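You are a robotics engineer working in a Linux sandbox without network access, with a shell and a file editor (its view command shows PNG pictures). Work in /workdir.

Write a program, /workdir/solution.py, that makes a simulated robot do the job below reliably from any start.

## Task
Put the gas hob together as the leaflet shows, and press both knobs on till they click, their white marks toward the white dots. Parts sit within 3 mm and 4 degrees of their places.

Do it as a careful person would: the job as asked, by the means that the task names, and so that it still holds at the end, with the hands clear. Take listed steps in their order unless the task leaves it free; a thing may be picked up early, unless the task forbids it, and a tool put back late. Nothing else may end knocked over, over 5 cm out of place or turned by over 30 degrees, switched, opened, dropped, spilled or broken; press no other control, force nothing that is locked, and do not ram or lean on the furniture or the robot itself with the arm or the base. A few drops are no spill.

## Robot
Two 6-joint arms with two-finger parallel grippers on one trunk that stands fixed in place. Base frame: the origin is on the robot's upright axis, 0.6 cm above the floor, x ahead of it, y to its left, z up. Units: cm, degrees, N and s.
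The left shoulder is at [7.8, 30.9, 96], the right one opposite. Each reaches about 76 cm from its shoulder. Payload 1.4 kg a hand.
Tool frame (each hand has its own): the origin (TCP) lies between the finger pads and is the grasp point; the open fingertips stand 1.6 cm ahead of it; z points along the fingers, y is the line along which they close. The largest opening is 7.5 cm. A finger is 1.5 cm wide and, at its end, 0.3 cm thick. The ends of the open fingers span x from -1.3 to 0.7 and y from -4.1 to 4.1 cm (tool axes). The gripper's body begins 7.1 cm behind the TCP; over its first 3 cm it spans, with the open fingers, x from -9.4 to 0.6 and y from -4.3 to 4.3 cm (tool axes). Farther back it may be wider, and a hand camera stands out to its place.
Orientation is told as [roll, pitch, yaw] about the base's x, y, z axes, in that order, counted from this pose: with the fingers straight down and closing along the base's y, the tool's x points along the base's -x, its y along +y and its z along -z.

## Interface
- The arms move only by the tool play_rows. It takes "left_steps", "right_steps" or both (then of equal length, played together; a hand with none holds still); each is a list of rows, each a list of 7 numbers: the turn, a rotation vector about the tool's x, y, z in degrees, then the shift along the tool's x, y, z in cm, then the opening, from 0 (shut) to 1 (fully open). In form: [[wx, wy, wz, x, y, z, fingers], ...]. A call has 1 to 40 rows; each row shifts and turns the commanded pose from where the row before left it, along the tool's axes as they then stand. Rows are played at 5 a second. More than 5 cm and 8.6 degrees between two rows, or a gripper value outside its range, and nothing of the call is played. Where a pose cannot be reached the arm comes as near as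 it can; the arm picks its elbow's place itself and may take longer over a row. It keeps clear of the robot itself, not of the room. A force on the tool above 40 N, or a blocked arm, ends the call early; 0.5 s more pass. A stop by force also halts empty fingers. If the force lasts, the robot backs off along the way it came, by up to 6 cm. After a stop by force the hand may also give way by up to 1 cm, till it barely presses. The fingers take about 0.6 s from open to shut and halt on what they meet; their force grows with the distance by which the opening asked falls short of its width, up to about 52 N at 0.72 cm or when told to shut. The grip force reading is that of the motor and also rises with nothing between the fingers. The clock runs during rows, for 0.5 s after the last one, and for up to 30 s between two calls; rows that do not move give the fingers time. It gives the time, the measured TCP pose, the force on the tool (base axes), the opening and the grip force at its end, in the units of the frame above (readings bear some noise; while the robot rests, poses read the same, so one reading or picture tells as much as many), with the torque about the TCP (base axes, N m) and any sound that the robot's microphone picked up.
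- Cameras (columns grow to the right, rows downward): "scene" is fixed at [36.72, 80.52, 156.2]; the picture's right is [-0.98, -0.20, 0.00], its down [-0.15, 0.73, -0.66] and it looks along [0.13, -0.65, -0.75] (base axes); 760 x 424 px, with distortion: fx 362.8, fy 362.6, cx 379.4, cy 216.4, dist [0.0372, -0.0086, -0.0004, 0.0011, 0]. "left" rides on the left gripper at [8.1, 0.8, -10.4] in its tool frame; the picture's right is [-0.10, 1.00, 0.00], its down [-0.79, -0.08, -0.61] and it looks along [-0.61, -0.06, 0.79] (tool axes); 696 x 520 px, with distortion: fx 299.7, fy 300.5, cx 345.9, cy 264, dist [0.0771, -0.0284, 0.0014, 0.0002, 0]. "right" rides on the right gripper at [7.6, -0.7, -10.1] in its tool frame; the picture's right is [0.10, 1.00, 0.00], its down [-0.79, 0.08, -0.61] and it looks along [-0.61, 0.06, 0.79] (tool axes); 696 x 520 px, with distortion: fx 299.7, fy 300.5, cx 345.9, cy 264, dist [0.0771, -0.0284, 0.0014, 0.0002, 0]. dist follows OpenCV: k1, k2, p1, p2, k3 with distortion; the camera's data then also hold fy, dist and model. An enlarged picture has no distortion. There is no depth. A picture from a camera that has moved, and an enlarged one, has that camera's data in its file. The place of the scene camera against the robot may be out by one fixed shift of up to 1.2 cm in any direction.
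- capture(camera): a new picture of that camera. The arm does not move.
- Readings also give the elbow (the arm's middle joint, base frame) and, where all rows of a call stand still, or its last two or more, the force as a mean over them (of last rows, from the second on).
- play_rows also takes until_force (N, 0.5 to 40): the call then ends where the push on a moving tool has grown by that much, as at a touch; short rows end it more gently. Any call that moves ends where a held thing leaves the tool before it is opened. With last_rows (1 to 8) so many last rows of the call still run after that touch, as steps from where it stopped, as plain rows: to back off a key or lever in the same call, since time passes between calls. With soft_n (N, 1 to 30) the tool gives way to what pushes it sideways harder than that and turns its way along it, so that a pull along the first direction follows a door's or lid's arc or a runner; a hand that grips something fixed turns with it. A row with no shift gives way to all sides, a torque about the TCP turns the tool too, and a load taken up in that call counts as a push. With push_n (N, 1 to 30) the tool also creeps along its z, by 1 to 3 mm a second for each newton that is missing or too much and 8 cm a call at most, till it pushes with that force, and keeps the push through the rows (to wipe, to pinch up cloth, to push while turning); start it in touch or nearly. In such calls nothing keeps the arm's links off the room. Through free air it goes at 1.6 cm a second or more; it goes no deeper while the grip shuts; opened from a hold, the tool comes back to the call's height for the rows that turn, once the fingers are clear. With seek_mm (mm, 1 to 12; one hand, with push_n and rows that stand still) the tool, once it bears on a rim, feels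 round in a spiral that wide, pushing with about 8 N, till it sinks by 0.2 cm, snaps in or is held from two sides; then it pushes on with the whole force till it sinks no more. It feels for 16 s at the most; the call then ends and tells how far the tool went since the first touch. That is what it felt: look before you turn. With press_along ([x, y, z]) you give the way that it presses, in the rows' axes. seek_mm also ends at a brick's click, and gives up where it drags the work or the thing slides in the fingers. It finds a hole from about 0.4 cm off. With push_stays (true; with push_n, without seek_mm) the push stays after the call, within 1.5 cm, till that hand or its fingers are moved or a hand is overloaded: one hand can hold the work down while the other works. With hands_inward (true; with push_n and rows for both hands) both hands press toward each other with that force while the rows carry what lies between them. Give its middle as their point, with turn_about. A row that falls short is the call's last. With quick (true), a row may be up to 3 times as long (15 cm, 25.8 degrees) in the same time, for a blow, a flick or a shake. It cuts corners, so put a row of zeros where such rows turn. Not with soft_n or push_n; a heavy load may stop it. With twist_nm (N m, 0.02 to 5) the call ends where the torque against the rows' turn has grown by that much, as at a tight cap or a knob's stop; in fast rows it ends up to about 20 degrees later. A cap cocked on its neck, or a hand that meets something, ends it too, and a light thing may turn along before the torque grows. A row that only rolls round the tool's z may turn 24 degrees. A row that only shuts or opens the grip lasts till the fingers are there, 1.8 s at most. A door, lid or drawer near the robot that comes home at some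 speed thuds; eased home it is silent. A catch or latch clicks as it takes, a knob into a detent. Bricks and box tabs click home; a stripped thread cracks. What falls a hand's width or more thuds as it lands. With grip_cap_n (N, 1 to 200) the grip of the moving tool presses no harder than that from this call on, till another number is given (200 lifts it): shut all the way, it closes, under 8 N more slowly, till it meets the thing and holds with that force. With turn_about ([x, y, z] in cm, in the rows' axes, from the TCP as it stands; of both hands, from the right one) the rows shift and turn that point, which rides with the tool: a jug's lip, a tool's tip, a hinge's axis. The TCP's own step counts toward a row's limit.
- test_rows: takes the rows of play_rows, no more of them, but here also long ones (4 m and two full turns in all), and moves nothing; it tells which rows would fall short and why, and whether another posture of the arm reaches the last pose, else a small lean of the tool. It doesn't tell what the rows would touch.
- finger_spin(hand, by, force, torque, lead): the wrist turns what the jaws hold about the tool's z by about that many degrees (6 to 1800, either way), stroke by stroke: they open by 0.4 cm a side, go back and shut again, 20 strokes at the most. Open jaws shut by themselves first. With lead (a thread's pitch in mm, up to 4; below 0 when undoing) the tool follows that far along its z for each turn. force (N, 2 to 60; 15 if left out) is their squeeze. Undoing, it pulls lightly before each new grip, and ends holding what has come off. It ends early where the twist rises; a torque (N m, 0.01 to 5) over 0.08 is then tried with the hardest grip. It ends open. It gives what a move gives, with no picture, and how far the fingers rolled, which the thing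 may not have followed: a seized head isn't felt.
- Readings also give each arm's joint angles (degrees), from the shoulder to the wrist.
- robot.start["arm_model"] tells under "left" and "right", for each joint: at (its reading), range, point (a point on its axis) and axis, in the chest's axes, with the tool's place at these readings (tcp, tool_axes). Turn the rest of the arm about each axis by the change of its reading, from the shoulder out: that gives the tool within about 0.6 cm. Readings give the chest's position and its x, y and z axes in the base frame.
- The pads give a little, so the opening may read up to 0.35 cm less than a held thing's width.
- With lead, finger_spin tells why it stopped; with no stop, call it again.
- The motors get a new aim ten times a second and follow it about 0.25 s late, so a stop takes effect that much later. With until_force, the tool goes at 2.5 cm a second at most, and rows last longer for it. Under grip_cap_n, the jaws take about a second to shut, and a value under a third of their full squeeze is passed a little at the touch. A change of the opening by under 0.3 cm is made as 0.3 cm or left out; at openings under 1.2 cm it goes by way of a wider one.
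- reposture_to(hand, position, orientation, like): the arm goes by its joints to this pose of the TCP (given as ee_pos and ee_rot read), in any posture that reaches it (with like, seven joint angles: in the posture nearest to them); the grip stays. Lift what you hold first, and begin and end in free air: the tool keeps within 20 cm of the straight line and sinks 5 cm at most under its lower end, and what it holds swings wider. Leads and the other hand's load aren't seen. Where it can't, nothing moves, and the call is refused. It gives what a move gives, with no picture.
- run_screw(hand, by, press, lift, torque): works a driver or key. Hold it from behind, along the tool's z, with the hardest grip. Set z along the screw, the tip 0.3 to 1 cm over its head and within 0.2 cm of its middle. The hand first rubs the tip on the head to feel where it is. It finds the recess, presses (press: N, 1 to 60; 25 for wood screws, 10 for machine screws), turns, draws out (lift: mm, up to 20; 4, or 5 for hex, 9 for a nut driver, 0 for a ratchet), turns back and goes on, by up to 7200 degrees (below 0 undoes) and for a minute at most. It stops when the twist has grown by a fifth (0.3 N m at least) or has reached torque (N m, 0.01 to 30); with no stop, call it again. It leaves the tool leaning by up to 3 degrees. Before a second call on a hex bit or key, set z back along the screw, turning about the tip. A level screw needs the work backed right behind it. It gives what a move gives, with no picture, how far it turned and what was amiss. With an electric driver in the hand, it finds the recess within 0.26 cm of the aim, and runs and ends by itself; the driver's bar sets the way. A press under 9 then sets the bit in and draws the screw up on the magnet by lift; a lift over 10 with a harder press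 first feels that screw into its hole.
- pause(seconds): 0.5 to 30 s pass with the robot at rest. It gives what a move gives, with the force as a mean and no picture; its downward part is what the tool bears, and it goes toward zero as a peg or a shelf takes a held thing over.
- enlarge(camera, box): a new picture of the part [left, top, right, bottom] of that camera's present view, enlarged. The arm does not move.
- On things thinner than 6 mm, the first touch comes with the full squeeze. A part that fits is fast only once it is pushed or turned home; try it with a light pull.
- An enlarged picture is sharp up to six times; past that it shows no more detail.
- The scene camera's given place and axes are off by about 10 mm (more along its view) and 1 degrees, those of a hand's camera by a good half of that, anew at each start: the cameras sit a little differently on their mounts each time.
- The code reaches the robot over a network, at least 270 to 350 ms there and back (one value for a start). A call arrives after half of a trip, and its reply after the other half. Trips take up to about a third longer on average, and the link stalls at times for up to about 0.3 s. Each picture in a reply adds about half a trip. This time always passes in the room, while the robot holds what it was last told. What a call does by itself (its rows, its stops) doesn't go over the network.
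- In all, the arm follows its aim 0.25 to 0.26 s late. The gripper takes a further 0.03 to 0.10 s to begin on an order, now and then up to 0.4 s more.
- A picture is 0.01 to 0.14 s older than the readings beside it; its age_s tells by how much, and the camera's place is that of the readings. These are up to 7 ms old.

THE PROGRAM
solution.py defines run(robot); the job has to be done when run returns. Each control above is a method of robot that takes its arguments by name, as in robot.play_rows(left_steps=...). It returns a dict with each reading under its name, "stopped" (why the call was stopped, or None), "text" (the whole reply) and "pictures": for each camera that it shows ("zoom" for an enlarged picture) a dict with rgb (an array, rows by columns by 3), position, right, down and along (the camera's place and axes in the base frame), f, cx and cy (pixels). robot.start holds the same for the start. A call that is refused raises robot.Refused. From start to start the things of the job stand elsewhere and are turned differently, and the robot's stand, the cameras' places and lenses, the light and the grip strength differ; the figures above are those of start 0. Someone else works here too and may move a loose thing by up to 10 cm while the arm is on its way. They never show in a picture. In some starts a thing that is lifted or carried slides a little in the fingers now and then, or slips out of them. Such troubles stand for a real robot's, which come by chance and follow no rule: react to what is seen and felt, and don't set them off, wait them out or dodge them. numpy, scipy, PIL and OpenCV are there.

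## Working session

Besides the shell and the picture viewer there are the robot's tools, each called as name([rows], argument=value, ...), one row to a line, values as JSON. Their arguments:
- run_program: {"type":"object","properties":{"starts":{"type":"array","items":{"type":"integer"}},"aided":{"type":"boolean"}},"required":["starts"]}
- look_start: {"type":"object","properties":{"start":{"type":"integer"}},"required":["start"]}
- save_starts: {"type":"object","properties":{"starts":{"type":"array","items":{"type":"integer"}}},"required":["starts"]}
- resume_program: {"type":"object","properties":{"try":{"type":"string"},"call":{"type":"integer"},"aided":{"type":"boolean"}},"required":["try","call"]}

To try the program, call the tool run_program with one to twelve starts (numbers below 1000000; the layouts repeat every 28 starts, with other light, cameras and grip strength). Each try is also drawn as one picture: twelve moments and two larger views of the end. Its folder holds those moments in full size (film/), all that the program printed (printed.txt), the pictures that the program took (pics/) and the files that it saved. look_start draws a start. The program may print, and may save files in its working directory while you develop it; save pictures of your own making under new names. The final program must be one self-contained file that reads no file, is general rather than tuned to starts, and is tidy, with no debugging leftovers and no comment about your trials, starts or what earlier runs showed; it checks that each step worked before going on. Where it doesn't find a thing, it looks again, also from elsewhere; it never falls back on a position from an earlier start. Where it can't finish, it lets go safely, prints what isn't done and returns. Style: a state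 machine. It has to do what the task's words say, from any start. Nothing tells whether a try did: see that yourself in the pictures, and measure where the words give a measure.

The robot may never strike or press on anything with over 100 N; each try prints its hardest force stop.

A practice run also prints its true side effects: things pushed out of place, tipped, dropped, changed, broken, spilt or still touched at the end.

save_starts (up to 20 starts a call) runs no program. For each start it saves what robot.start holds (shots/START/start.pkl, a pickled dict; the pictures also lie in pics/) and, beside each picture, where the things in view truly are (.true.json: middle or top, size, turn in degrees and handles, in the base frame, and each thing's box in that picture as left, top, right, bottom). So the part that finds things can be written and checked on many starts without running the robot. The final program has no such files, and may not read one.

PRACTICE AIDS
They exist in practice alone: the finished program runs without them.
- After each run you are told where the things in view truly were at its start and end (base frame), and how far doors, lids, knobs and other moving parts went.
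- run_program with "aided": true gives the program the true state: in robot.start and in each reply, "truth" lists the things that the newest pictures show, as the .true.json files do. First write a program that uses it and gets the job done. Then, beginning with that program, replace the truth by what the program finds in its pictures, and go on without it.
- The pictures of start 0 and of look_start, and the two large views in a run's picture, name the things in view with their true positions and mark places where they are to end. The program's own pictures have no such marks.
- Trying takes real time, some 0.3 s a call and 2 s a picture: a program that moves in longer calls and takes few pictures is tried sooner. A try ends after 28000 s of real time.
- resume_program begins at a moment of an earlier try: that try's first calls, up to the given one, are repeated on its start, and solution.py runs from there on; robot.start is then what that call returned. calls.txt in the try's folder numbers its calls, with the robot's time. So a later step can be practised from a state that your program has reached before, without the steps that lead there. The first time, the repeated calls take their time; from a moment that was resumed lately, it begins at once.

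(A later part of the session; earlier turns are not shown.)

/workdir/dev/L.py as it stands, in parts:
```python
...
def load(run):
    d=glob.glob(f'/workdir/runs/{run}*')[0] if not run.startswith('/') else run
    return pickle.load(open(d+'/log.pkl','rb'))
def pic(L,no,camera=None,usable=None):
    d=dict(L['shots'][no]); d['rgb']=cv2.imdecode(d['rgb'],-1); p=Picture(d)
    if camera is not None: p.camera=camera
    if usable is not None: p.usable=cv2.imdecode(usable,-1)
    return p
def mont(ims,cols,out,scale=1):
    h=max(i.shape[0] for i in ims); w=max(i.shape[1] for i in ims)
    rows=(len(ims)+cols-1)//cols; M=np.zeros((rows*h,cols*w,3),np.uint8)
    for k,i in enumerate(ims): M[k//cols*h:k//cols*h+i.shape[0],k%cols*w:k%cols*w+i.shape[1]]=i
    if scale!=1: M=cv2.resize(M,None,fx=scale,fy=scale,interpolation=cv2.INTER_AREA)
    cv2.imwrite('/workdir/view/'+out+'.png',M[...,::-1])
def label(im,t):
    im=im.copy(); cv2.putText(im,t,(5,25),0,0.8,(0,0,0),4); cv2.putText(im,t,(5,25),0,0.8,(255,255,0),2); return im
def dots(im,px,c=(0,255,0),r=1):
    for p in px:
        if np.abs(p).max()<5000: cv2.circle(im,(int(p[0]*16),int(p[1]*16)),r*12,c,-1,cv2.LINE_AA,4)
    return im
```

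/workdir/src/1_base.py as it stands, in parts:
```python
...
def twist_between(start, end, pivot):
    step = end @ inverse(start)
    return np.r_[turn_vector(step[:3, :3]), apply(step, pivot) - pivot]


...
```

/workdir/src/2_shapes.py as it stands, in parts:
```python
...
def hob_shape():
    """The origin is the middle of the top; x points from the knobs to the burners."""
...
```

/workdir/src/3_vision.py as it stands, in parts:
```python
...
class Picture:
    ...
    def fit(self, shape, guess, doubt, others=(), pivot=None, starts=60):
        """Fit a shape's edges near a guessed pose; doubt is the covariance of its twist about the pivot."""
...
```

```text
   fit#14 p13 hob find_hob sc 0.42 n 449 d [-0.64 -3.47 -3.11 -0.25  3.19  0.12] 0.3s
   fit#15 p13 hob find_hob sc 0.82 n 449 d [ 1.95 -2.39 -1.5  -5.13 -1.67 -0.72] 0.3s
   fit#16 p13 hob find_hob sc 0.55 n 422 d [ 1.71 -1.73 -1.55  1.01  0.05 -0.42] 0.3s
HOB (array([47.7 , 14.79, 81.3 ]), np.float64(15.882350591900936)) [36.31  3.89 77.96 81.78 94.08 20.61]
   fit#17 p14 fingers calibrate_mount sc 0.91 n 171 d [ 0.14  0.17 -0.05  0.26 -0.07 -0.91] 0.1s
   fit#18 p15 fingers calibrate_mount sc 0.82 n 332 d [ 0.05  0.13  0.04 -0.01  0.02 -0.03] 0.2s
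mount True [  7.84  -0.48 -11.32]
   fit#19 p16 hob sight sc 0.80 n 450 d [ 2.05 -2.62  1.54  0.28  1.29  0.6 ] 0.1s
sight True
   fit#20 p17 hob sight sc 0.88 n 441 d [ 0.27 -0.22 -0.02 -0.08  0.09 -0.08] 0.1s
sight True
   fit#21 p18 hob sight sc 0.83 n 449 d [ 0.13 -0.14 -0.54 -0.31 -0.05 -0.01] 0.1s
sight True
   fit#22 p19 hob sight sc 0.85 n 440 d [ 0.6  -0.95  0.15  0.2   0.41  0.43] 0.1s
sight True
   fit#23 p20 hob sight sc 0.87 n 403 d [-0.11  0.22  0.17 -0.22 -0.   -0.23] 0.1s
sight True
   fit#24 p21 hob sight sc 0.79 n 340 d [-0.15  0.5   0.04 -0.49 -0.19 -0.26] 0.1s
sight True
   fit#25 p22 hob sight sc 0.39 n 107 d [-0.02 -0.17  0.09  0.03 -0.04  0.02] 0.0s
sight False
[ -7.28 -11.99 111.96  70.99  90.38  -7.19] [ -7.47 -12.5  111.3   70.94  90.05  -7.4 ]
[ -7.35 -11.99 111.98  70.98  90.36  -7.17] [ -7.28 -11.99 111.96  70.99  90.38  -7.19] clock: 116.2
left_ee_pos: [26.89, 33.35, 99.07]
left_ee_rot: [1.5, -8.9, 0.1]
left_contact_force: [-1.2, 0.9, -0.1]
left_moment: [0.04, -0.04, 0.03]
left_gripper_width: 7.5
left_grip_force: 0.1
left_joint angles: [-7.4, -12.0, 0.0, 112.0, 71.0, 90.4, -7.2]
left_elbow: [2.51, 29.61, 121.79]
right_ee_
[-0.02 -0.01  0.08 -0.01  0.01 -0.06]

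start 13: the program ran to its end; ended at 107 s after 46 calls; force stops 0; side effects: none; picture: runs/012_start13/film.png
truly, at the start (base frame, cm): gas hob middle [40.4, 3.2, 78.4], turned -76.0 degrees; drip plate middle [44.8, 47.7, 75.5], turned 102.0 degrees; large burner base middle [59.2, 35.2, 75.8], turned -88.0 degrees; large flame ring middle [41.1, 33.7, 75.8], turned 102.0 degrees; large burner cap middle [31.8, 31.5, 75.7], turned 102.0 degrees; pan support middle [26.2, 43.8, 77.9], turned -78.0 degrees; drip plate middle [65.6, -36.1, 75.5], turned 101.0 degrees; small burner base middle [70.4, -20.5, 76.2], turned -59.0 degrees; small flame ring middle [53.7, -24.4, 75.8], turned -49.0 degrees; small burner cap middle [45.6, -26.6, 75.7], turned 18.0 degrees; pan support middle [47.0, -39.8, 77.9], turned -79.0 degrees; gas knob middle [23.6, 29.6, 76.1], turned -113.0 degrees; gas knob middle [37.2, -26.6, 76.1], turned 119.0 degrees; cream burner tray middle [35.9, 41.6, 75.2], turned -78.0 degrees; purple burner tray middle [55.0, -33.9, 75.2], turned -79.0 degrees
truly, at the end (base frame, cm): gas hob middle [40.4, 3.2, 78.4], turned -76.0 degrees; drip plate middle [44.8, 47.7, 75.5], turned 102.0 degrees; large burner base middle [59.2, 35.2, 75.8], turned -88.0 degrees; large flame ring middle [41.1, 33.7, 75.8], turned 102.0 degrees; large burner cap middle [31.8, 31.5, 75.7], turned 102.0 degrees; pan support middle [26.2, 43.8, 77.9], turned -78.0 degrees; drip plate middle [65.6, -36.1, 75.5], turned 101.0 degrees; small burner base middle [70.4, -20.5, 76.2], turned -59.0 degrees; small flame ring middle [53.7, -24.4, 75.8], turned -49.0 degrees; small burner cap middle [45.6, -26.6, 75.7], turned 18.0 degrees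; pan support middle [47.0, -39.8, 77.9], turned -79.0 degrees; gas knob middle [23.6, 29.6, 76.1], turned -113.0 degrees; gas knob middle [37.2, -26.6, 76.1], turned 119.0 degrees; cream burner tray middle [35.9, 41.6, 75.2], turned -78.0 degrees; purple burner tray middle [55.0, -33.9, 75.2], turned -79.0 degrees
7 -10.67]
   fit#6 p5 hob sight sc 0.76 n 449 d [-1.78 -0.12  0.53 -1.14  0.67 -0.44] 0.1s
sight True
   fit#7 p6 hob sight sc 0.82 n 449 d [-0.31 -0.27 -0.09  0.39 -0.07 -0.13] 0.1s
sight True
   fit#8 p7 hob sight sc 0.82 n 448 d [-0.45 -0.06  0.27 -0.03 -0.06  0.18] 0.1s
sight True
   fit#9 p8 hob sight sc 0.83 n 447 d [-0.21 -0.29 -0.02 -0.04 -0.09  0.04] 0.1s
sight True
   fit#10 p9 hob sight sc 0.84 n 444 d [-0.11  0.28  0.   -0.19 -0.05  0.11] 0.1s
sight True
   fit#11 p10 hob sight sc 0.82 n 338 d [ 0.78  0.26 -0.19  0.06  0.17 -0.1 ] 0.1s
sight True
   fit#12 p11 hob sight sc 0.89 n 135 d [ 0.26 -0.07  0.   -0.02  0.2   0.01] 0.0s
sight True
   fit#13 p13 hob find_hob sc 0.80 n 449 d [ 1.3   2.62  0.78 -0.   -0.89  0.66] 0.4s
   fit#14 p13 hob find_hob sc 0.45 n 450 d [ 1.49  2.18  0.77 -0.16 -0.96  0.67] 0.3s
   fit#15 p13 hob find_hob sc 0.80 n 449 d [ 1.29  2.63  0.78  0.62 -0.21 -0.57] 0.4s
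   fit#16 p13 hob find_hob sc 0.45 n 449 d [ 1.48  2.18  0.76  0.47 -0.27 -0.56] 0.3s
HOB (array([37.87,  2.96, 80.7 ]), np.float64(12.649488330210065)) [36.32  4.1  77.68 81.92 94.08 20.67]
   fit#17 p14 fingers calibrate_mount sc 0.86 n 200 d [ 0.36  0.14 -0.14 -0.87 -0.39  0.41] 0.1s
   fit#18 p15 fingers calibrate_mount sc 0.76 n 330 d [ 0.07  0.    0.01 -0.    0.02 -0.02] 0.2s
mount True [ 7.03 -0.9  -9.98]
   fit#19 p16 hob sight sc 0.75 n 449 d [ 0.47  2.49 -2.42  0.14 -0.49 -0.29] 0.1s
sight True
   fit#20 p17 hob sight sc 0.78 n 437 d [ 0.05 -0.11 -0.22  0.12 -0.01 -0.08] 0.1s
sight True
   fit#21 p18 hob sight sc 0.80 n 449 d [ 0.03 -0.28 -0.14  0.24  0.18 -0.01] 0.1s
sight True
   fit#22 p19 hob sight sc 0.82 n 450 d [0.21 0.12 0.06 0.03 0.09 0.05] 0.1s
sight True
   fit#23 p20 hob sight sc 0.75 n 427 d [ 0.18  0.06  0.32 -0.08  0.02 -0.03] 0.1s
sight True
   fit#24 p21 hob sight sc 0.74 n 314 d [-0.33  0.12  0.05  0.04 -0.06 -0.04] 0.1s
sight True
   fit#25 p22 hob sight sc 0.94 n 111 d [-0.05 -0.26  0.01  0.08 -0.06  0.06] 0.0s
sight True
[ -8.54 -11.2  110.68  70.67  88.26  -6.52] [ -8.02 -12.01 110.43  70.7   88.33  -5.89]
[ -8.58 -11.2  110.71  70.65  88.32  -6.49] [ -8.54 -11.2  110.68  70.67  88.26  -6.52] clock: 105.0
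left_ee_pos: [27.59, 33.28, 99.32]
left_ee_rot: [-0.5, -10.0, 2.0]
left_contact_force: [0.2, -0.1, -0.7]
left_moment: [-0.02, 0.02, 0.03]
left_gripper_width: 7.49
left_grip_force: 0.1
left_joint angles: [-8.6, -11.2, 0.0, 110.7, 70.7, 88.3, -6.5]
left_elbow: [2.92, 29.49, 121.9]
right_e
[ 0.01 -0.13  0.11  0.03  0.01  0.03]

start 14: the program ran to its end; ended at 108 s after 46 calls; force stops 0; side effects: none; picture: runs/012_start14/film.png
truly, at the start (base frame, cm): gas hob middle [43.0, -6.5, 78.2], turned -92.0 degrees; drip plate middle [59.6, 36.2, 75.3], turned 87.0 degrees; large burner base middle [75.9, 18.7, 75.6], turned -115.0 degrees; large flame ring middle [52.3, 23.6, 75.6], turned 87.0 degrees; large burner cap middle [42.8, 24.0, 75.5], turned 87.0 degrees; pan support middle [40.6, 37.3, 77.7], turned -93.0 degrees; drip plate middle [51.9, -52.2, 75.3], turned 82.0 degrees; small burner base middle [57.2, -39.9, 76.0], turned 82.0 degrees; small flame ring middle [47.3, -38.5, 75.6], turned 82.0 degrees; small burner cap middle [38.4, -34.7, 75.5], turned 19.0 degrees; pan support middle [33.1, -49.6, 77.7], turned -98.0 degrees; gas knob middle [34.3, 24.3, 75.9], turned -128.0 degrees; gas knob middle [28.5, -34.1, 75.9], turned 69.0 degrees; cream burner tray middle [49.3, 32.6, 75.0], turned -93.0 degrees; purple burner tray middle [42.6, -46.7, 75.0], turned -98.0 degrees
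truly, at the end (base frame, cm): gas hob middle [43.0, -6.5, 78.2], turned -92.0 degrees; drip plate middle [59.6, 36.2, 75.3], turned 87.0 degrees; large burner base middle [75.9, 18.7, 75.6], turned -115.0 degrees; large flame ring middle [52.3, 23.6, 75.6], turned 87.0 degrees; large burner cap middle [42.8, 24.0, 75.5], turned 87.0 degrees; pan support middle [40.6, 37.3, 77.7], turned -93.0 degrees; drip plate middle [51.9, -52.2, 75.3], turned 82.0 degrees; small burner base middle [57.2, -39.9, 76.0], turned 82.0 degrees; small flame ring middle [47.3, -38.5, 75.6], turned 82.0 degrees; small burner cap middle [38.4, -34.7, 75.5], turned 19.0 degrees; pan support middle [33.1, -49.6, 77.7], turned -98.0 degrees; gas knob middle [34.3, 24.3, 75.9], turned -128.0 degrees; gas knob middle [28.5, -34.1, 75.9], turned 69.0 degrees; cream burner tray middle [49.3, 32.6, 75.0], turned -93.0 degrees; purple burner tray middle [42.6, -46.7, 75.0], turned -98.0 degrees
fit#6 p5 hob sight sc 0.80 n 450 d [-0.25  0.95  0.2   0.41  1.17  0.59] 0.1s
sight True
   fit#7 p6 hob sight sc 0.74 n 437 d [ 0.17  0.65  0.04 -0.82  0.45 -0.07] 0.1s
sight True
   fit#8 p7 hob sight sc 0.80 n 449 d [ 0.17 -0.55  0.2   0.13 -0.04  0.04] 0.1s
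sight True
   fit#9 p8 hob sight sc 0.82 n 450 d [-0.39 -0.32 -0.02 -0.06  0.02 -0.03] 0.1s
sight True
   fit#10 p9 hob sight sc 0.74 n 446 d [-0.15  0.37 -0.09 -0.21 -0.    0.08] 0.1s
sight True
   fit#11 p10 hob sight sc 0.77 n 330 d [ 0.39  0.17 -0.24 -0.12  0.04 -0.2 ] 0.1s
sight True
   fit#12 p11 hob sight sc 0.93 n 131 d [ 0.06 -0.11 -0.01  0.01  0.15  0.02] 0.0s
sight True
   fit#13 p13 hob find_hob sc 0.78 n 449 d [-4.83  3.72 -4.7  -1.02  0.3   2.45] 0.3s
   fit#14 p13 hob find_hob sc 0.43 n 450 d [-4.5   3.19 -4.47 -1.2   0.25  2.48] 0.3s
   fit#15 p13 hob find_hob sc 0.78 n 449 d [-4.83  3.72 -4.7   0.88  0.75 -0.79] 0.3s
   fit#16 p13 hob find_hob sc 0.43 n 450 d [-4.5   3.2  -4.47  0.7   0.7  -0.77] 0.3s
HOB (array([ 41.32, -10.02,  79.36]), np.float64(-0.5170341383279987)) [36.34  3.92 78.26 81.33 94.22 20.81]
   fit#17 p14 fingers calibrate_mount sc 0.86 n 185 d [-0.23 -0.17  0.18  0.54  0.33  0.24] 0.1s
   fit#18 p15 fingers calibrate_mount sc 0.79 n 339 d [-0.01 -0.07  0.14  0.01  0.01 -0.06] 0.2s
mount True [  8.59  -0.83 -10.2 ]
   fit#19 p16 hob sight sc 0.73 n 449 d [-3.16  5.1   2.51  0.52 -0.73 -0.03] 0.1s
sight True
   fit#20 p17 hob sight sc 0.77 n 436 d [ 0.13  0.12 -0.03  0.18  0.13 -0.09] 0.1s
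sight True
   fit#21 p18 hob sight sc 0.77 n 449 d [ 0.11 -0.28 -0.36  0.28  0.05 -0.03] 0.1s
sight True
   fit#22 p19 hob sight sc 0.78 n 450 d [ 0.1  -0.17 -0.01  0.08 -0.02  0.11] 0.1s
sight True
   fit#23 p20 hob sight sc 0.74 n 448 d [ 0.16  0.    0.16  0.03  0.03 -0.02] 0.1s
sight True
   fit#24 p21 hob sight sc 0.76 n 339 d [-0.37  0.53  0.2  -0.1  -0.08 -0.15] 0.1s
sight True
   fit#25 p22 hob sight sc 0.92 n 129 d [-0.01 -0.12 -0.04  0.06  0.03 -0.01] 0.0s
sight True
[ -8.33 -10.42 109.88  71.8   87.85 -13.49] [ -8.35 -11.01 109.89  72.01  87.74 -13.07]
[ -8.39 -10.41 109.89  71.79  87.84 -13.52] [ -8.33 -10.42 109.88  71.8   87.85 -13.49] clock: 105.9
left_ee_pos: [27.51, 33.59, 99.42]
left_ee_rot: [0.0, -9.0, -5.3]
left_contact_force: [-0.3, 0.6, 0.2]
left_moment: [0.02, 0.0, 0.01]
left_gripper_width: 7.5
left_grip_force: 0.1
left_joint angles: [-8.4, -10.4, 0.0, 109.9, 71.8, 87.8, -13.5]
left_elbow: [3.29, 29.59, 122.01]
right_ee_p
[-0.   -0.15  0.04  0.05  0.03 -0.14]

start 15: the program ran to its end; ended at 111 s after 46 calls; force stops 0; side effects: none; picture: runs/012_start15/film.png
truly, at the start (base frame, cm): gas hob middle [47.2, 11.5, 77.4], turned -93.0 degrees; drip plate middle [62.3, 54.0, 74.5], turned 84.0 degrees; large burner base middle [76.7, 37.2, 74.7], turned -115.0 degrees; large flame ring middle [54.4, 41.8, 74.7], turned 84.0 degrees; large burner cap middle [43.9, 40.0, 74.7], turned 163.0 degrees; pan support middle [43.4, 56.0, 76.9], turned -96.0 degrees; drip plate middle [58.6, -32.8, 74.5], turned 88.0 degrees; small burner base middle [65.8, -18.2, 75.1], turned 144.0 degrees; small flame ring middle [52.6, -19.6, 74.7], turned 88.0 degrees; small burner cap middle [43.1, -19.0, 74.6], turned 88.0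 degrees; pan support middle [39.6, -32.1, 76.9], turned -92.0 degrees; gas knob middle [35.8, 42.4, 75.1], turned -59.0 degrees; gas knob middle [34.6, -18.6, 75.1], turned -57.0 degrees; cream burner tray middle [51.9, 50.9, 74.1], turned -96.0 degrees; purple burner tray middle [48.8, -28.2, 74.1], turned -92.0 degrees
truly, at the end (base frame, cm): gas hob middle [47.2, 11.5, 77.4], turned -93.0 degrees; drip plate middle [62.3, 54.0, 74.5], turned 84.0 degrees; large burner base middle [76.7, 37.2, 74.7], turned -115.0 degrees; large flame ring middle [54.4, 41.8, 74.7], turned 84.0 degrees; large burner cap middle [43.9, 40.0, 74.7], turned 163.0 degrees; pan support middle [43.4, 56.0, 76.9], turned -96.0 degrees; drip plate middle [58.6, -32.8, 74.5], turned 88.0 degrees; small burner base middle [65.8, -18.2, 75.1], turned 144.0 degrees; small flame ring middle [52.6, -19.6, 74.7], turned 88.0 degrees; small burner cap middle [43.1, -19.0, 74.6], turned 88.0 degrees; pan support middle [39.6, -32.1, 76.9], turned -92.0 degrees; gas knob middle [35.8, 42.4, 75.1], turned -59.0 degrees; gas knob middle [34.6, -18.6, 75.1], turned -57.0 degrees; purple burner tray middle [48.8, -28.2, 74.1], turned -92.0 degrees; cream burner tray middle [51.9, 50.9, 74.1], turned -96.0 degrees
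   fit#6 p5 hob sight sc 0.71 n 449 d [-0.92 -0.18  0.17 -0.99  1.27  0.03] 0.1s
sight True
   fit#7 p6 hob sight sc 0.75 n 442 d [-0.15 -0.25  0.04 -0.18  0.26  0.02] 0.1s
sight True
   fit#8 p7 hob sight sc 0.80 n 449 d [ 0.37 -0.31  0.4   0.23  0.11  0.04] 0.1s
sight True
   fit#9 p8 hob sight sc 0.81 n 449 d [-0.04 -0.02 -0.06 -0.06 -0.07  0.  ] 0.1s
sight True
   fit#10 p9 hob sight sc 0.81 n 366 d [-0.08  0.09  0.11 -0.23 -0.03  0.01] 0.1s
sight True
   fit#11 p10 hob sight sc 0.74 n 327 d [ 0.45  0.11 -0.06 -0.23  0.21  0.07] 0.1s
sight True
   fit#12 p11 hob sight sc 0.92 n 127 d [ 0.06 -0.34  0.06  0.17  0.01  0.22] 0.0s
sight True
   fit#13 p13 hob find_hob sc 0.47 n 449 d [ 0.28  2.37  0.08 -0.88 -2.06  1.87] 0.4s
   fit#14 p13 hob find_hob sc 0.77 n 449 d [-0.17  2.25 -0.15 -0.82 -1.69  1.79] 0.3s
   fit#15 p13 hob find_hob sc 0.47 n 449 d [ 0.25  2.41  0.07  0.68 -0.35 -0.44] 0.3s
   fit#16 p13 hob find_hob sc 0.77 n 449 d [-0.19  2.28 -0.16  0.74  0.02 -0.53] 0.3s
HOB (array([44.82, 10.64, 79.03]), np.float64(-1.7322395117351532)) [36.41  4.34 77.31 82.28 94.29 20.92]
   fit#17 p14 fingers calibrate_mount sc 0.78 n 192 d [ 0.37  0.05 -0.08  0.3  -0.58  0.24] 0.1s
   fit#18 p15 fingers calibrate_mount sc 0.68 n 334 d [ 0.04 -0.23  0.04  0.03  0.05 -0.01] 0.2s
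mount True [  7.81  -0.12 -10.19]
   fit#19 p16 hob sight sc 0.78 n 449 d [-0.01  2.64  1.19  0.53 -0.41 -0.58] 0.1s
sight True
   fit#20 p17 hob sight sc 0.77 n 449 d [-0.31 -0.23  0.09 -0.09  0.05 -0.02] 0.1s
sight True
   fit#21 p18 hob sight sc 0.81 n 449 d [ 0.12 -0.2  -0.13  0.27  0.1  -0.06] 0.1s
sight True
   fit#22 p19 hob sight sc 0.79 n 442 d [ 0.22  0.5  -0.   -0.07  0.1   0.06] 0.1s
sight True
   fit#23 p20 hob sight sc 0.79 n 446 d [ 0.17  0.02  0.05  0.03 -0.09 -0.02] 0.1s
sight True
   fit#24 p21 hob sight sc 0.76 n 341 d [-0.17  0.18  0.17 -0.09  0.02 -0.1 ] 0.1s
sight True
   fit#25 p22 hob sight sc 0.94 n 117 d [-0.12 -0.13 -0.06  0.02 -0.15 -0.01] 0.0s
sight True
[ -8.79 -11.95 110.23  70.74  87.98 -10.4 ] [ -8.6  -11.53 110.04  71.19  87.93 -10.24]
[ -8.81 -11.96 110.22  70.75  87.93 -10.41] [ -8.79 -11.95 110.23  70.74  87.98 -10.4 ] clock: 108.4
left_ee_pos: [27.68, 33.57, 99.81]
left_ee_rot: [0.0, -11.2, -1.8]
left_contact_force: [-0.6, 0.9, -0.1]
left_moment: [0.0, -0.02, 0.0]
left_gripper_width: 7.5
left_grip_force: 0.0
left_joint angles: [-8.8, -12.0, 0.0, 110.2, 70.8, 87.9, -10.4]
left_elbow: [2.61, 29.51, 121.79]
right_ee
[-0.01  0.3  -0.09  0.03 -0.01 -0.23]

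start 21: the program ran to its end; ended at 120 s after 46 calls; force stops 0; side effects: none; picture: runs/012_start21/film.png
truly, at the start (base frame, cm): gas hob middle [50.0, 12.0, 77.8], turned -83.0 degrees; drip plate middle [57.9, 56.1, 74.9], turned 97.0 degrees; large burner base middle [67.4, 42.0, 75.6], turned -43.0 degrees; large flame ring middle [53.1, 42.4, 75.2], turned 97.0 degrees; large burner cap middle [43.7, 41.0, 75.1], turned 97.0 degrees; pan support middle [39.0, 53.7, 77.3], turned -83.0 degrees; drip plate middle [68.0, -30.1, 74.9], turned -169.0 degrees; small burner base middle [73.8, -11.6, 75.6], turned 32.0 degrees; small flame ring middle [60.7, -16.5, 75.2], turned 97.0 degrees; small burner cap middle [49.8, -16.5, 75.1], turned -170.0 degrees; pan support middle [50.0, -31.0, 77.3], turned -83.0 degrees; gas knob middle [35.6, 40.5, 75.5], turned -87.0 degrees; gas knob middle [42.8, -18.4, 75.5], turned -48.0 degrees; cream burner tray middle [48.5, 50.7, 74.6], turned -83.0 degrees; purple burner tray middle [58.4, -25.7, 74.6], turned -83.0 degrees
truly, at the end (base frame, cm): gas hob middle [50.0, 12.0, 77.8], turned -83.0 degrees; drip plate middle [57.9, 56.1, 74.9], turned 97.0 degrees; large burner base middle [67.4, 42.0, 75.6], turned -43.0 degrees; large flame ring middle [53.1, 42.4, 75.2], turned 97.0 degrees; large burner cap middle [43.7, 41.0, 75.1], turned 97.0 degrees; pan support middle [39.0, 53.7, 77.3], turned -83.0 degrees; drip plate middle [68.0, -30.1, 74.9], turned -169.0 degrees; small burner base middle [73.8, -11.6, 75.6], turned 32.0 degrees; small flame ring middle [60.7, -16.5, 75.2], turned 97.0 degrees; small burner cap middle [49.8, -16.5, 75.1], turned -170.0 degrees;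 pan support middle [50.0, -31.0, 77.3], turned -83.0 degrees; gas knob middle [35.6, 40.5, 75.5], turned -87.0 degrees; gas knob middle [42.8, -18.4, 75.5], turned -48.0 degrees; cream burner tray middle [48.5, 50.7, 74.6], turned -83.0 degrees; purple burner tray middle [58.4, -25.7, 74.6], turned -83.0 degrees
]
   fit#6 p5 hob sight sc 0.77 n 450 d [ 2.9   2.3  -0.2   1.3  -2.07 -0.08] 0.1s
sight True
   fit#7 p6 hob sight sc 0.78 n 436 d [-0.38 -0.76 -0.07  0.38 -0.09  0.06] 0.1s
sight True
   fit#8 p7 hob sight sc 0.75 n 450 d [-0.36 -0.37  0.12  0.   -0.08  0.15] 0.1s
sight True
   fit#9 p8 hob sight sc 0.80 n 449 d [-0.16 -0.45 -0.02 -0.04 -0.04  0.07] 0.1s
sight True
   fit#10 p9 hob sight sc 0.73 n 437 d [-0.12 -0.03 -0.1  -0.07  0.1  -0.01] 0.1s
sight True
   fit#11 p10 hob sight sc 0.72 n 318 d [ 0.3   0.24 -0.04 -0.17  0.07  0.03] 0.1s
sight True
   fit#12 p11 hob sight sc 0.96 n 111 d [ 0.25 -0.33  0.04  0.09  0.17  0.08] 0.0s
sight True
   fit#13 p13 hob find_hob sc 0.79 n 449 d [ 2.24 -2.42  0.8   1.53  1.34 -2.27] 0.3s
   fit#14 p13 hob find_hob sc 0.49 n 449 d [ 2.46 -2.38  0.9   1.59  1.36 -2.38] 0.3s
   fit#15 p13 hob find_hob sc 0.79 n 450 d [ 2.25 -2.43  0.8   0.81  0.6  -1.48] 0.3s
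   fit#16 p13 hob find_hob sc 0.49 n 449 d [ 2.48 -2.39  0.91  0.87  0.62 -1.6 ] 0.3s
HOB (array([49.55, 14.51, 82.32]), np.float64(8.306505001293269)) [36.17  4.23 77.49 81.99 94.   20.41]
   fit#17 p14 fingers calibrate_mount sc 0.82 n 179 d [ 0.   -0.26  0.09 -0.21  0.34 -0.3 ] 0.1s
   fit#18 p15 fingers calibrate_mount sc 0.73 n 334 d [ 0.01 -0.25  0.05  0.03  0.03 -0.  ] 0.2s
mount True [  7.88  -1.13 -10.77]
   fit#19 p16 hob sight sc 0.80 n 449 d [ 3.04 -2.2   1.14  0.04  0.76  0.27] 0.1s
sight True
   fit#20 p17 hob sight sc 0.84 n 441 d [-0.34 -0.24 -0.2  -0.04 -0.02  0.03] 0.1s
sight True
   fit#21 p18 hob sight sc 0.76 n 450 d [ 0.14 -0.16 -0.21 -0.54  0.   -0.08] 0.1s
sight True
   fit#22 p19 hob sight sc 0.80 n 443 d [ 0.37 -0.02  0.01  0.18  0.26  0.09] 0.1s
sight True
   fit#23 p20 hob sight sc 0.80 n 437 d [ 0.23  0.19 -0.03 -0.05  0.06 -0.04] 0.1s
sight True
   fit#24 p21 hob sight sc 0.76 n 324 d [-0.04  0.52  0.22 -0.63 -0.14 -0.27] 0.1s
sight True
   fit#25 p22 hob sight sc 0.91 n 111 d [-0.06 -0.86 -0.05  0.45 -0.09  0.33] 0.0s
sight True
[ -6.12 -11.1  109.77  73.18  91.62  -4.11] [ -5.89 -10.65 109.96  73.24  91.64  -3.7 ]
[ -6.2  -11.09 109.76  73.18  91.61  -4.15] [ -6.12 -11.1  109.77  73.18  91.62  -4.11] clock: 117.4
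left_ee_pos: [26.87, 33.06, 99.76]
left_ee_rot: [2.2, -8.0, 2.0]
left_contact_force: [-0.1, 0.6, 0.8]
left_moment: [-0.03, -0.05, -0.02]
left_gripper_width: 7.49
left_grip_force: 0.1
left_joint angles: [-6.2, -11.1, 0.0, 109.8, 73.2, 91.6, -4.1]
left_elbow: [2.91, 29.7, 121.89]
right_ee
[-0.04  0.29  0.03  0.11 -0.   -0.27]

start 22: the program ran to its end; ended at 114 s after 46 calls; force stops 0; side effects: none; picture: runs/012_start22/film.png
truly, at the start (base frame, cm): gas hob middle [47.6, -11.9, 78.6], turned -106.0 degrees; drip plate middle [73.7, 26.4, 75.7], turned 77.0 degrees; large burner base middle [74.1, 12.9, 76.3], turned 77.0 degrees; large flame ring middle [64.3, 15.3, 75.9], turned 77.0 degrees; large burner cap middle [55.1, 17.3, 75.8], turned 77.0 degrees; pan support middle [55.2, 30.8, 78.1], turned -103.0 degrees; drip plate middle [54.0, -57.0, 75.7], turned -18.0 degrees; small burner base middle [70.6, -47.1, 75.9], turned 87.0 degrees; small flame ring middle [50.1, -42.1, 75.9], turned 92.0 degrees; small burner cap middle [42.4, -37.6, 75.9], turned 160.0 degrees; pan support middle [33.9, -52.2, 78.1], turned -104.0 degrees; gas knob middle [46.7, 19.1, 76.3], turned -138.0 degrees; gas knob middle [33.6, -39.4, 76.3], turned 101.0 degrees; purple burner tray middle [43.7, -50.3, 75.3], turned -104.0 degrees; cream burner tray middle [63.0, 24.6, 75.3], turned -103.0 degrees
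truly, at the end (base frame, cm): gas hob middle [47.6, -11.9, 78.6], turned -106.0 degrees; drip plate middle [73.7, 26.4, 75.7], turned 77.0 degrees; large burner base middle [74.1, 12.9, 76.3], turned 77.0 degrees; large flame ring middle [64.3, 15.3, 75.9], turned 77.0 degrees; large burner cap middle [55.1, 17.3, 75.8], turned 77.0 degrees; pan support middle [55.2, 30.8, 78.1], turned -103.0 degrees; drip plate middle [54.0, -57.0, 75.7], turned -18.0 degrees; small burner base middle [70.6, -47.1, 75.9], turned 87.0 degrees; small flame ring middle [50.1, -42.1, 75.9], turned 92.0 degrees; small burner cap middle [42.4, -37.6, 75.9], turned 160.0 degrees; pan support middle [33.9, -52.2, 78.1], turned -104.0 degrees; gas knob middle [46.7, 19.1, 76.3], turned -138.0 degrees; gas knob middle [33.6, -39.4, 76.3], turned 101.0 degrees; purple burner tray middle [43.7, -50.3, 75.3], turned -104.0 degrees; cream burner tray middle [63.0, 24.6, 75.3], turned -103.0 degrees
  fit#6 p5 hob sight sc 0.82 n 449 d [-0.19  2.06 -0.01  0.56  0.53  0.29] 0.1s
sight True
   fit#7 p6 hob sight sc 0.88 n 438 d [-0.18 -0.57 -0.01  0.2  -0.26 -0.03] 0.1s
sight True
   fit#8 p7 hob sight sc 0.85 n 449 d [-0.23 -0.12  0.08  0.13 -0.09  0.16] 0.1s
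sight True
   fit#9 p8 hob sight sc 0.85 n 448 d [-0.38 -0.53 -0.05  0.01 -0.08  0.4 ] 0.1s
sight True
   fit#10 p9 hob sight sc 0.81 n 444 d [ 0.21  0.45 -0.01 -0.19  0.16 -0.35] 0.1s
sight True
   fit#11 p10 hob sight sc 0.83 n 319 d [ 0.25  0.11 -0.18  0.03 -0.01 -0.13] 0.1s
sight True
   fit#12 p11 hob sight sc 0.93 n 93 d [ 0.03 -0.01  0.05  0.01  0.04 -0.03] 0.0s
sight True
   fit#13 p13 hob find_hob sc 0.45 n 449 d [-2.26  2.57 -3.23 -0.71  0.4   1.61] 0.3s
   fit#14 p13 hob find_hob sc 0.77 n 450 d [-2.07  3.25 -3.23 -0.53  0.33  1.62] 0.3s
   fit#15 p13 hob find_hob sc 0.45 n 450 d [-2.26  2.58 -3.23  0.7   0.5  -0.47] 0.3s
   fit#16 p13 hob find_hob sc 0.76 n 449 d [-2.06  3.24 -3.2   0.88  0.42 -0.47] 0.3s
HOB (array([ 45.13, -13.63,  79.07]), np.float64(-18.00254903956991)) [36.13  4.09 77.63 82.03 94.   20.47]
   fit#17 p14 fingers calibrate_mount sc 0.85 n 181 d [-0.06  0.02  0.09 -0.51  0.33 -0.37] 0.1s
   fit#18 p15 fingers calibrate_mount sc 0.75 n 333 d [-0.07  0.07  0.14  0.    0.01 -0.04] 0.2s
mount True [  7.61  -1.19 -10.74]
   fit#19 p16 hob sight sc 0.74 n 450 d [-1.72  3.62 -2.22 -0.54 -0.53  0.13] 0.1s
sight True
   fit#20 p17 hob sight sc 0.83 n 438 d [ 0.07 -0.14 -0.05  0.23 -0.05 -0.11] 0.1s
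sight True
   fit#21 p18 hob sight sc 0.84 n 450 d [-0.03 -0.06 -0.27  0.24 -0.01 -0.02] 0.1s
sight True
   fit#22 p19 hob sight sc 0.79 n 449 d [-0.03 -0.36  0.14  0.01  0.09 -0.  ] 0.1s
sight True
   fit#23 p20 hob sight sc 0.82 n 445 d [ 0.03  0.19  0.18 -0.08 -0.07 -0.01] 0.1s
sight True
   fit#24 p21 hob sight sc 0.78 n 316 d [-0.19  0.27  0.06 -0.02  0.   -0.07] 0.1s
sight True
   fit#25 p22 hob sight sc 0.95 n 115 d [-0.09 -0.16 -0.    0.02 -0.07  0.04] 0.0s
sight True
[ -8.1  -12.31 109.61  73.79  87.92  -6.12] [ -7.73 -11.43 109.62  73.66  88.16  -5.71]
[ -8.13 -12.31 109.61  73.79  87.91  -6.18] [ -8.1  -12.31 109.61  73.79  87.92  -6.12] clock: 111.4
left_ee_pos: [26.64, 32.81, 100.2]
left_ee_rot: [-1.1, -9.1, 1.9]
left_contact_force: [0.3, 0.4, -0.7]
left_moment: [0.03, 0.01, 0.0]
left_gripper_width: 7.49
left_grip_force: 0.1
left_joint angles: [-8.1, -12.3, 0.0, 109.6, 73.8, 87.9, -6.2]
left_elbow: [2.41, 29.49, 121.8]
right_ee_po
[-0.04  0.32  0.06  0.05  0.01 -0.25]

start 24: the program ran to its end; ended at 110 s after 46 calls; force stops 0; side effects: none; picture: runs/012_start24/film.png
truly, at the start (base frame, cm): gas hob middle [45.6, 7.7, 78.6], turned -90.0 degrees; drip plate middle [57.2, 51.3, 75.7], turned 89.0 degrees; large burner base middle [60.4, 38.2, 76.4], turned 89.0 degrees; large flame ring middle [50.4, 38.5, 76.0], turned 89.0 degrees; large burner cap middle [40.9, 38.5, 75.9], turned 89.0 degrees; pan support middle [38.2, 51.8, 78.1], turned -91.0 degrees; drip plate middle [56.5, -36.7, 75.7], turned 90.0 degrees; small burner base middle [68.8, -20.4, 76.0], turned -94.0 degrees; small flame ring middle [47.6, -22.5, 76.0], turned 85.0 degrees; small burner cap middle [37.9, -23.2, 75.9], turned 123.0 degrees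; pan support middle [37.5, -36.6, 78.1], turned -90.0 degrees; gas knob middle [31.3, 36.4, 76.3], turned -69.0 degrees; gas knob middle [29.5, -21.3, 76.3], turned 165.0 degrees; cream burner tray middle [47.1, 47.4, 75.4], turned -91.0 degrees; purple burner tray middle [46.5, -32.4, 75.4], turned -90.0 degrees
truly, at the end (base frame, cm): gas hob middle [45.6, 7.7, 78.6], turned -90.0 degrees; drip plate middle [57.2, 51.3, 75.7], turned 89.0 degrees; large burner base middle [60.4, 38.2, 76.4], turned 89.0 degrees; large flame ring middle [50.4, 38.5, 76.0], turned 89.0 degrees; pan support middle [38.2, 51.8, 78.1], turned -91.0 degrees; drip plate middle [56.5, -36.7, 75.7], turned 90.0 degrees; small burner base middle [68.8, -20.4, 76.0], turned -94.0 degrees; small flame ring middle [47.6, -22.5, 76.0], turned 85.0 degrees; small burner cap middle [37.9, -23.2, 75.9], turned 123.0 degrees; pan support middle [37.5, -36.6, 78.1], turned -90.0 degrees; gas knob middle [29.5, -21.3, 76.3], turned 165.0 degrees; purple burner tray middle [46.5, -32.4, 75.4], turned -90.0 degrees; cream burner tray middle [47.1, 47.4, 75.4], turned -91.0 degrees
7]
   fit#6 p5 hob sight sc 0.79 n 449 d [ 0.53  1.99  0.29  1.32 -0.59  0.73] 0.1s
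sight True
   fit#7 p6 hob sight sc 0.76 n 438 d [-0.6  -0.69 -0.05  0.92 -0.42 -0.04] 0.1s
sight True
   fit#8 p7 hob sight sc 0.83 n 449 d [-0.55  0.21  0.   -0.07 -0.1   0.08] 0.1s
sight True
   fit#9 p8 hob sight sc 0.84 n 449 d [-0.32 -0.25 -0.07 -0.05 -0.05  0.01] 0.1s
sight True
   fit#10 p9 hob sight sc 0.81 n 427 d [ 0.05 -0.03 -0.06 -0.23 -0.06 -0.01] 0.1s
sight True
   fit#11 p10 hob sight sc 0.75 n 319 d [ 0.38  0.01 -0.06  0.1   0.11 -0.01] 0.1s
sight True
   fit#12 p11 hob sight sc 0.94 n 114 d [ 0.13 -0.25 -0.04  0.06  0.06  0.1 ] 0.0s
sight True
   fit#13 p13 hob find_hob sc 0.39 n 450 d [-2.47 -5.25 -1.34  0.03  4.13 -0.35] 0.3s
   fit#14 p13 hob find_hob sc 0.39 n 449 d [ 1.23  2.92  0.19 -0.13  4.31 -1.22] 0.3s
   fit#15 p13 hob find_hob sc 0.79 n 449 d [-1.23 -1.93 -0.87 -6.29 -0.41  0.06] 0.3s
   fit#16 p13 hob find_hob sc 0.54 n 449 d [-1.26 -2.18 -1.06  0.08  0.02  0.32] 0.3s
HOB (array([44.46,  8.56, 81.14]), np.float64(4.05094601740939)) [36.4   4.14 77.53 81.99 94.01 20.74]
   fit#17 p14 fingers calibrate_mount sc 0.89 n 184 d [ 0.17  0.14  0.02  0.03  0.11 -0.01] 0.1s
   fit#18 p15 fingers calibrate_mount sc 0.76 n 336 d [-0.04  0.06  0.13 -0.    0.02 -0.03] 0.2s
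mount True [  8.06  -0.73 -10.43]
   fit#19 p16 hob sight sc 0.80 n 449 d [-0.85 -1.98  3.72 -0.05 -0.27  0.2 ] 0.1s
sight True
   fit#20 p17 hob sight sc 0.82 n 442 d [ 0.04 -0.28  0.09 -0.19  0.   -0.19] 0.1s
sight True
   fit#21 p18 hob sight sc 0.81 n 448 d [-0.05 -0.2  -0.31  0.15  0.04  0.14] 0.1s
sight True
   fit#22 p19 hob sight sc 0.80 n 448 d [-0.07 -0.05 -0.03 -0.03  0.05  0.05] 0.1s
sight True
   fit#23 p20 hob sight sc 0.81 n 443 d [-0.11  0.21  0.11 -0.2   0.01  0.13] 0.1s
sight True
   fit#24 p21 hob sight sc 0.80 n 329 d [-0.25  0.07  0.1   0.01 -0.11 -0.16] 0.1s
sight True
   fit#25 p22 hob sight sc 0.93 n 116 d [-0.11 -0.03  0.08 -0.01 -0.01  0.02] 0.0s
sight True
[ -6.85 -10.38 109.07  73.74  88.92  -1.51] [ -6.76 -11.03 109.37  73.69  88.87  -1.32]
[ -6.88 -10.38 109.    73.79  88.95  -1.52] [ -6.85 -10.38 109.07  73.74  88.92  -1.51] clock: 107.6
left_ee_pos: [27.05, 32.34, 99.84]
left_ee_rot: [-0.8, -7.6, 5.3]
left_contact_force: [0.4, 0.3, -0.2]
left_moment: [-0.01, -0.03, 0.01]
left_gripper_width: 7.51
left_grip_force: 0.1
left_joint angles: [-6.9, -10.4, 0.0, 109.0, 73.8, 88.9, -1.5]
left_elbow: [3.21, 29.72, 122.0]
right_ee
[-0.03  0.06  0.02  0.08  0.02 -0.15]

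start 26: the program ran to its end; ended at 111 s after 46 calls; force stops 0; side effects: none; picture: runs/012_start26/film.png
truly, at the start (base frame, cm): gas hob middle [47.4, 1.3, 77.8], turned -89.0 degrees; drip plate middle [62.3, 44.0, 74.9], turned 87.0 degrees; large burner base middle [72.4, 28.2, 75.2], turned 3.0 degrees; large flame ring middle [55.1, 31.4, 75.2], turned 87.0 degrees; large burner cap middle [45.6, 31.7, 75.1], turned 87.0 degrees; pan support middle [43.3, 45.0, 77.3], turned -93.0 degrees; drip plate middle [62.4, -40.5, 74.9], turned 179.0 degrees; small burner base middle [72.6, -27.2, 75.2], turned -175.0 degrees; small flame ring middle [54.4, -28.5, 75.2], turned 89.0 degrees; small burner cap middle [43.8, -25.6, 75.1], turned -66.0 degrees; pan support middle [41.7, -41.4, 77.3], turned -91.0 degrees; gas knob middle [37.1, 31.9, 75.5], turned -128.0 degrees; gas knob middle [36.7, -29.1, 75.5], turned -143.0 degrees; purple burner tray middle [50.8, -37.3, 74.6], turned -91.0 degrees; cream burner tray middle [52.1, 40.4, 74.6], turned -93.0 degrees
truly, at the end (base frame, cm): gas hob middle [47.4, 1.3, 77.8], turned -89.0 degrees; drip plate middle [62.3, 44.0, 74.9], turned 87.0 degrees; large burner base middle [72.4, 28.2, 75.2], turned 3.0 degrees; large flame ring middle [55.1, 31.4, 75.2], turned 87.0 degrees; large burner cap middle [45.6, 31.7, 75.1], turned 87.0 degrees; pan support middle [43.3, 45.0, 77.3], turned -93.0 degrees; drip plate middle [62.4, -40.5, 74.9], turned 179.0 degrees; small burner base middle [72.6, -27.2, 75.2], turned -175.0 degrees; small flame ring middle [54.4, -28.5, 75.2], turned 89.0 degrees; small burner cap middle [43.8, -25.6, 75.1], turned -66.0 degrees; pan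 support middle [41.7, -41.4, 77.3], turned -91.0 degrees; gas knob middle [37.1, 31.9, 75.5], turned -128.0 degrees; gas knob middle [36.7, -29.1, 75.5], turned -143.0 degrees; cream burner tray middle [52.1, 40.4, 74.6], turned -93.0 degrees; purple burner tray middle [50.8, -37.3, 74.6], turned -91.0 degrees
7 -11.04]
   fit#6 p5 hob sight sc 0.79 n 449 d [-1.33  0.93  0.28 -0.16  0.94  0.27] 0.1s
sight True
   fit#7 p6 hob sight sc 0.79 n 437 d [-0.14 -0.16  0.05  0.08  0.07 -0.1 ] 0.1s
sight True
   fit#8 p7 hob sight sc 0.81 n 449 d [ 0.09 -0.31  0.21  0.16 -0.07  0.17] 0.1s
sight True
   fit#9 p8 hob sight sc 0.84 n 449 d [-0.32 -0.27 -0.1   0.02 -0.04  0.02] 0.1s
sight True
   fit#10 p9 hob sight sc 0.79 n 444 d [-0.02  0.24 -0.2  -0.07  0.06 -0.  ] 0.1s
sight True
   fit#11 p10 hob sight sc 0.79 n 327 d [ 0.49  0.28 -0.08 -0.01  0.09 -0.09] 0.1s
sight True
   fit#12 p11 hob sight sc 0.93 n 120 d [ 0.09 -0.19 -0.02  0.03  0.09  0.03] 0.0s
sight True
   fit#13 p13 hob find_hob sc 0.84 n 449 d [-3.27  5.26 -2.84 -1.98 -1.54  4.04] 0.4s
   fit#14 p13 hob find_hob sc 0.44 n 450 d [-2.66  1.46 -2.67 -1.07 -1.86  2.19] 0.3s
   fit#15 p13 hob find_hob sc 0.84 n 449 d [-3.27  5.27 -2.84  0.68  0.11 -0.31] 0.4s
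   fit#16 p13 hob find_hob sc 0.50 n 450 d [-2.96  4.67 -2.67  0.48  0.05 -0.29] 0.4s
HOB (array([43.23, -1.75, 77.91]), np.float64(3.374857440121829)) [36.23  3.82 78.13 81.69 93.96 20.42]
   fit#17 p14 fingers calibrate_mount sc 0.89 n 201 d [ 0.17  0.04 -0.06 -0.53 -0.51  0.48] 0.1s
   fit#18 p15 fingers calibrate_mount sc 0.79 n 331 d [ 0.08 -0.02 -0.02 -0.    0.02 -0.02] 0.2s
mount True [ 7.29 -0.57 -9.86]
   fit#19 p16 hob sight sc 0.53 n 450 d [-2.7   4.51  2.05 -0.85 -0.56  0.1 ] 0.1s
sight True
   fit#20 p17 hob sight sc 0.87 n 437 d [ 0.34  0.99  0.26  0.38 -0.09 -0.02] 0.1s
sight True
   fit#21 p18 hob sight sc 0.34 n 450 d [-0.79 -0.49 -0.23  0.64 -0.05  0.02] 0.1s
sight False
   fit#22 p19 hob sight sc 0.84 n 450 d [0.15 0.58 0.45 0.25 0.11 0.15] 0.1s
sight True
   fit#23 p20 hob sight sc 0.41 n 432 d [-0.31 -0.38 -0.33  0.47 -0.03 -0.08] 0.1s
sight True
   fit#24 p21 hob sight sc 0.74 n 330 d [-0.35  0.35 -0.44  0.35 -0.53 -0.21] 0.1s
sight True
   fit#25 p22 hob sight sc 0.52 n 111 d [ 0.21  0.01  0.15 -0.03  0.15  0.05] 0.0s
sight True
[ -8.44 -11.7  109.37  72.1   87.82  -8.2 ] [ -8.36 -11.25 109.43  72.15  87.54  -8.13]
[ -8.4  -11.62 109.32  72.12  87.81  -8.23] [ -8.44 -11.7  109.37  72.1   87.82  -8.2 ] clock: 108.5
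left_ee_pos: [27.5, 33.17, 100.08]
left_ee_rot: [-0.7, -10.4, 0.0]
left_contact_force: [0.4, 0.1, -0.7]
left_moment: [-0.05, -0.02, -0.05]
left_gripper_width: 7.49
left_grip_force: 0.1
left_joint angles: [-8.4, -11.6, 0.0, 109.3, 72.1, 87.8, -8.2]
left_elbow: [2.71, 29.52, 121.91]
right
[-0.08  0.26  0.02  0.1   0.03 -0.18]
```

```bash
cd /workdir/dev && cat > g8.py <<'EOF'
from B import *
import time
ims=[]
for s,k in [(26,19),(26,21),(26,23),(4,21),(4,24),(0,12)]:
    L=load(f'012_start{s}'); e=L['log'][k]; p=pic(L,e['no'],e['camera'],e['usable'])
    ims.append(label(dots(p.rgb.copy(),e['px']),f'{s} {k}'))
    for n,m in ((100,1),(400,1),(400,4)):
        f=p.fit(hob_shape(),e['guess'],e['doubt']*m,(),e['pivot'],n); print(s,k,n,m,round(f.score,2),twist_between(e['guess'],f.pose,e['pivot']),np.sqrt(np.diag(e['doubt'])))
mont(ims,3,'a',.8)
EOF
python3 g8.py; grep -h HOB ../runs/012*/printed.txt | cut -c1-70
```

```text
26 19 100 1 0.53 [-2.7   4.51  2.05 -0.85 -0.56  0.1 ] [3.19 3.4  2.3  1.88 1.79 1.75]
26 19 400 1 0.8 [-2.36  5.45  2.66 -0.29 -0.9   0.09] [3.19 3.4  2.3  1.88 1.79 1.75]
26 19 400 4 0.79 [-2.37  5.47  2.67 -0.28 -0.9   0.09] [3.19 3.4  2.3  1.88 1.79 1.75]
26 21 100 1 0.34 [-0.79 -0.49 -0.23  0.64 -0.05  0.02] [0.46 0.48 0.33 0.26 0.19 0.19]
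26 21 400 1 0.33 [-0.51 -0.74 -0.17  0.37 -0.11  0.05] [0.46 0.48 0.33 0.26 0.19 0.19]
26 21 400 4 0.67 [ 0.05  0.13 -0.54  1.37 -0.62 -0.34] [0.46 0.48 0.33 0.26 0.19 0.19]
26 23 100 1 0.41 [-0.31 -0.38 -0.33  0.47 -0.03 -0.08] [0.32 0.32 0.23 0.16 0.16 0.11]
26 23 400 1 0.4 [-0.1  -0.36 -0.32  0.47 -0.02 -0.02] [0.32 0.32 0.23 0.16 0.16 0.11]
26 23 400 4 0.78 [-0.07  0.04 -0.86  1.   -0.5  -0.11] [0.32 0.32 0.23 0.16 0.16 0.11]
4 21 100 1 0.44 [-0.52  0.37 -0.01 -0.02  0.2  -0.13] [0.42 0.44 0.3  0.26 0.19 0.18]
4 21 400 1 0.45 [-0.53  0.37 -0.01 -0.03  0.2  -0.13] [0.42 0.44 0.3  0.26 0.19 0.18]
4 21 400 4 0.78 [-0.3   0.31  0.61  0.59  0.78 -0.53] [0.42 0.44 0.3  0.26 0.19 0.18]
4 24 100 1 0.6 [-0.05 -0.01  0.33 -0.11 -0.08 -0.13] [0.35 0.39 0.21 0.26 0.17 0.25]
4 24 400 1 0.6 [-0.05 -0.    0.33 -0.11 -0.08 -0.13] [0.35 0.39 0.21 0.26 0.17 0.25]
4 24 400 4 0.77 [-0.62  0.6   0.56  0.2   0.39 -0.02] [0.35 0.39 0.21 0.26 0.17 0.25]
0 12 100 1 0.39 [-0.01 -0.03 -0.01  0.01 -0.    0.01] [0.28 0.32 0.22 0.14 0.12 0.18]
0 12 400 1 0.39 [-0.01 -0.03 -0.01  0.01 -0.    0.01] [0.28 0.32 0.22 0.14 0.12 0.18]
0 12 400 4 0.93 [ 0.37 -1.43  0.19  0.68  0.2   0.82] [0.28 0.32 0.22 0.14 0.12 0.18]
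HOB (array([51.85,  6.83, 80.38]), np.float64(-10.012138870382767)) [3
HOB (array([52.83,  5.27, 77.05]), np.float64(-8.371898981131828)) [36
HOB (array([40.61,  2.07, 81.3 ]), np.float64(16.391655225504373)) [36
HOB (array([37.87,  2.96, 80.7 ]), np.float64(12.649488330210065)) [36
HOB (array([41.19, -7.91, 80.12]), np.float64(-7.579345621009928)) [36
HOB (array([ 41.32, -10.02,  79.36]), np.float64(-0.5170341383279987))
HOB (array([46.99,  9.97, 79.67]), np.float64(-4.851125030842424)) [36
HOB (array([44.82, 10.64, 79.03]), np.float64(-1.7322395117351532)) [3
HOB (array([48.22, 14.28, 80.04]), np.float64(9.789901727713326)) [36.
HOB (array([49.55, 14.51, 82.32]), np.float64(8.306505001293269)) [36.
HOB (array([ 46.49, -11.74,  80.57]), np.float64(-14.045231165268815))
HOB (array([ 45.13, -13.63,  79.07]), np.float64(-18.00254903956991)) 
HOB (array([43.81,  9.01, 80.24]), np.float64(5.485883810268979)) [36.
HOB (array([44.46,  8.56, 81.14]), np.float64(4.05094601740939)) [36.4
HOB (array([46.48,  0.13, 79.92]), np.float64(1.5250419878957122)) [36
HOB (array([43.23, -1.75, 77.91]), np.float64(3.374857440121829)) [36.
HOB (array([48.71,  6.88, 79.51]), np.float64(-4.843932090613391)) [36
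HOB (array([48.13,  3.39, 76.84]), np.float64(-4.622121968782507)) [36
HOB (array([48.42, 12.66, 81.26]), np.float64(15.104878318847813)) [36
HOB (array([47.7 , 14.79, 81.3 ]), np.float64(15.882350591900936)) [36
```

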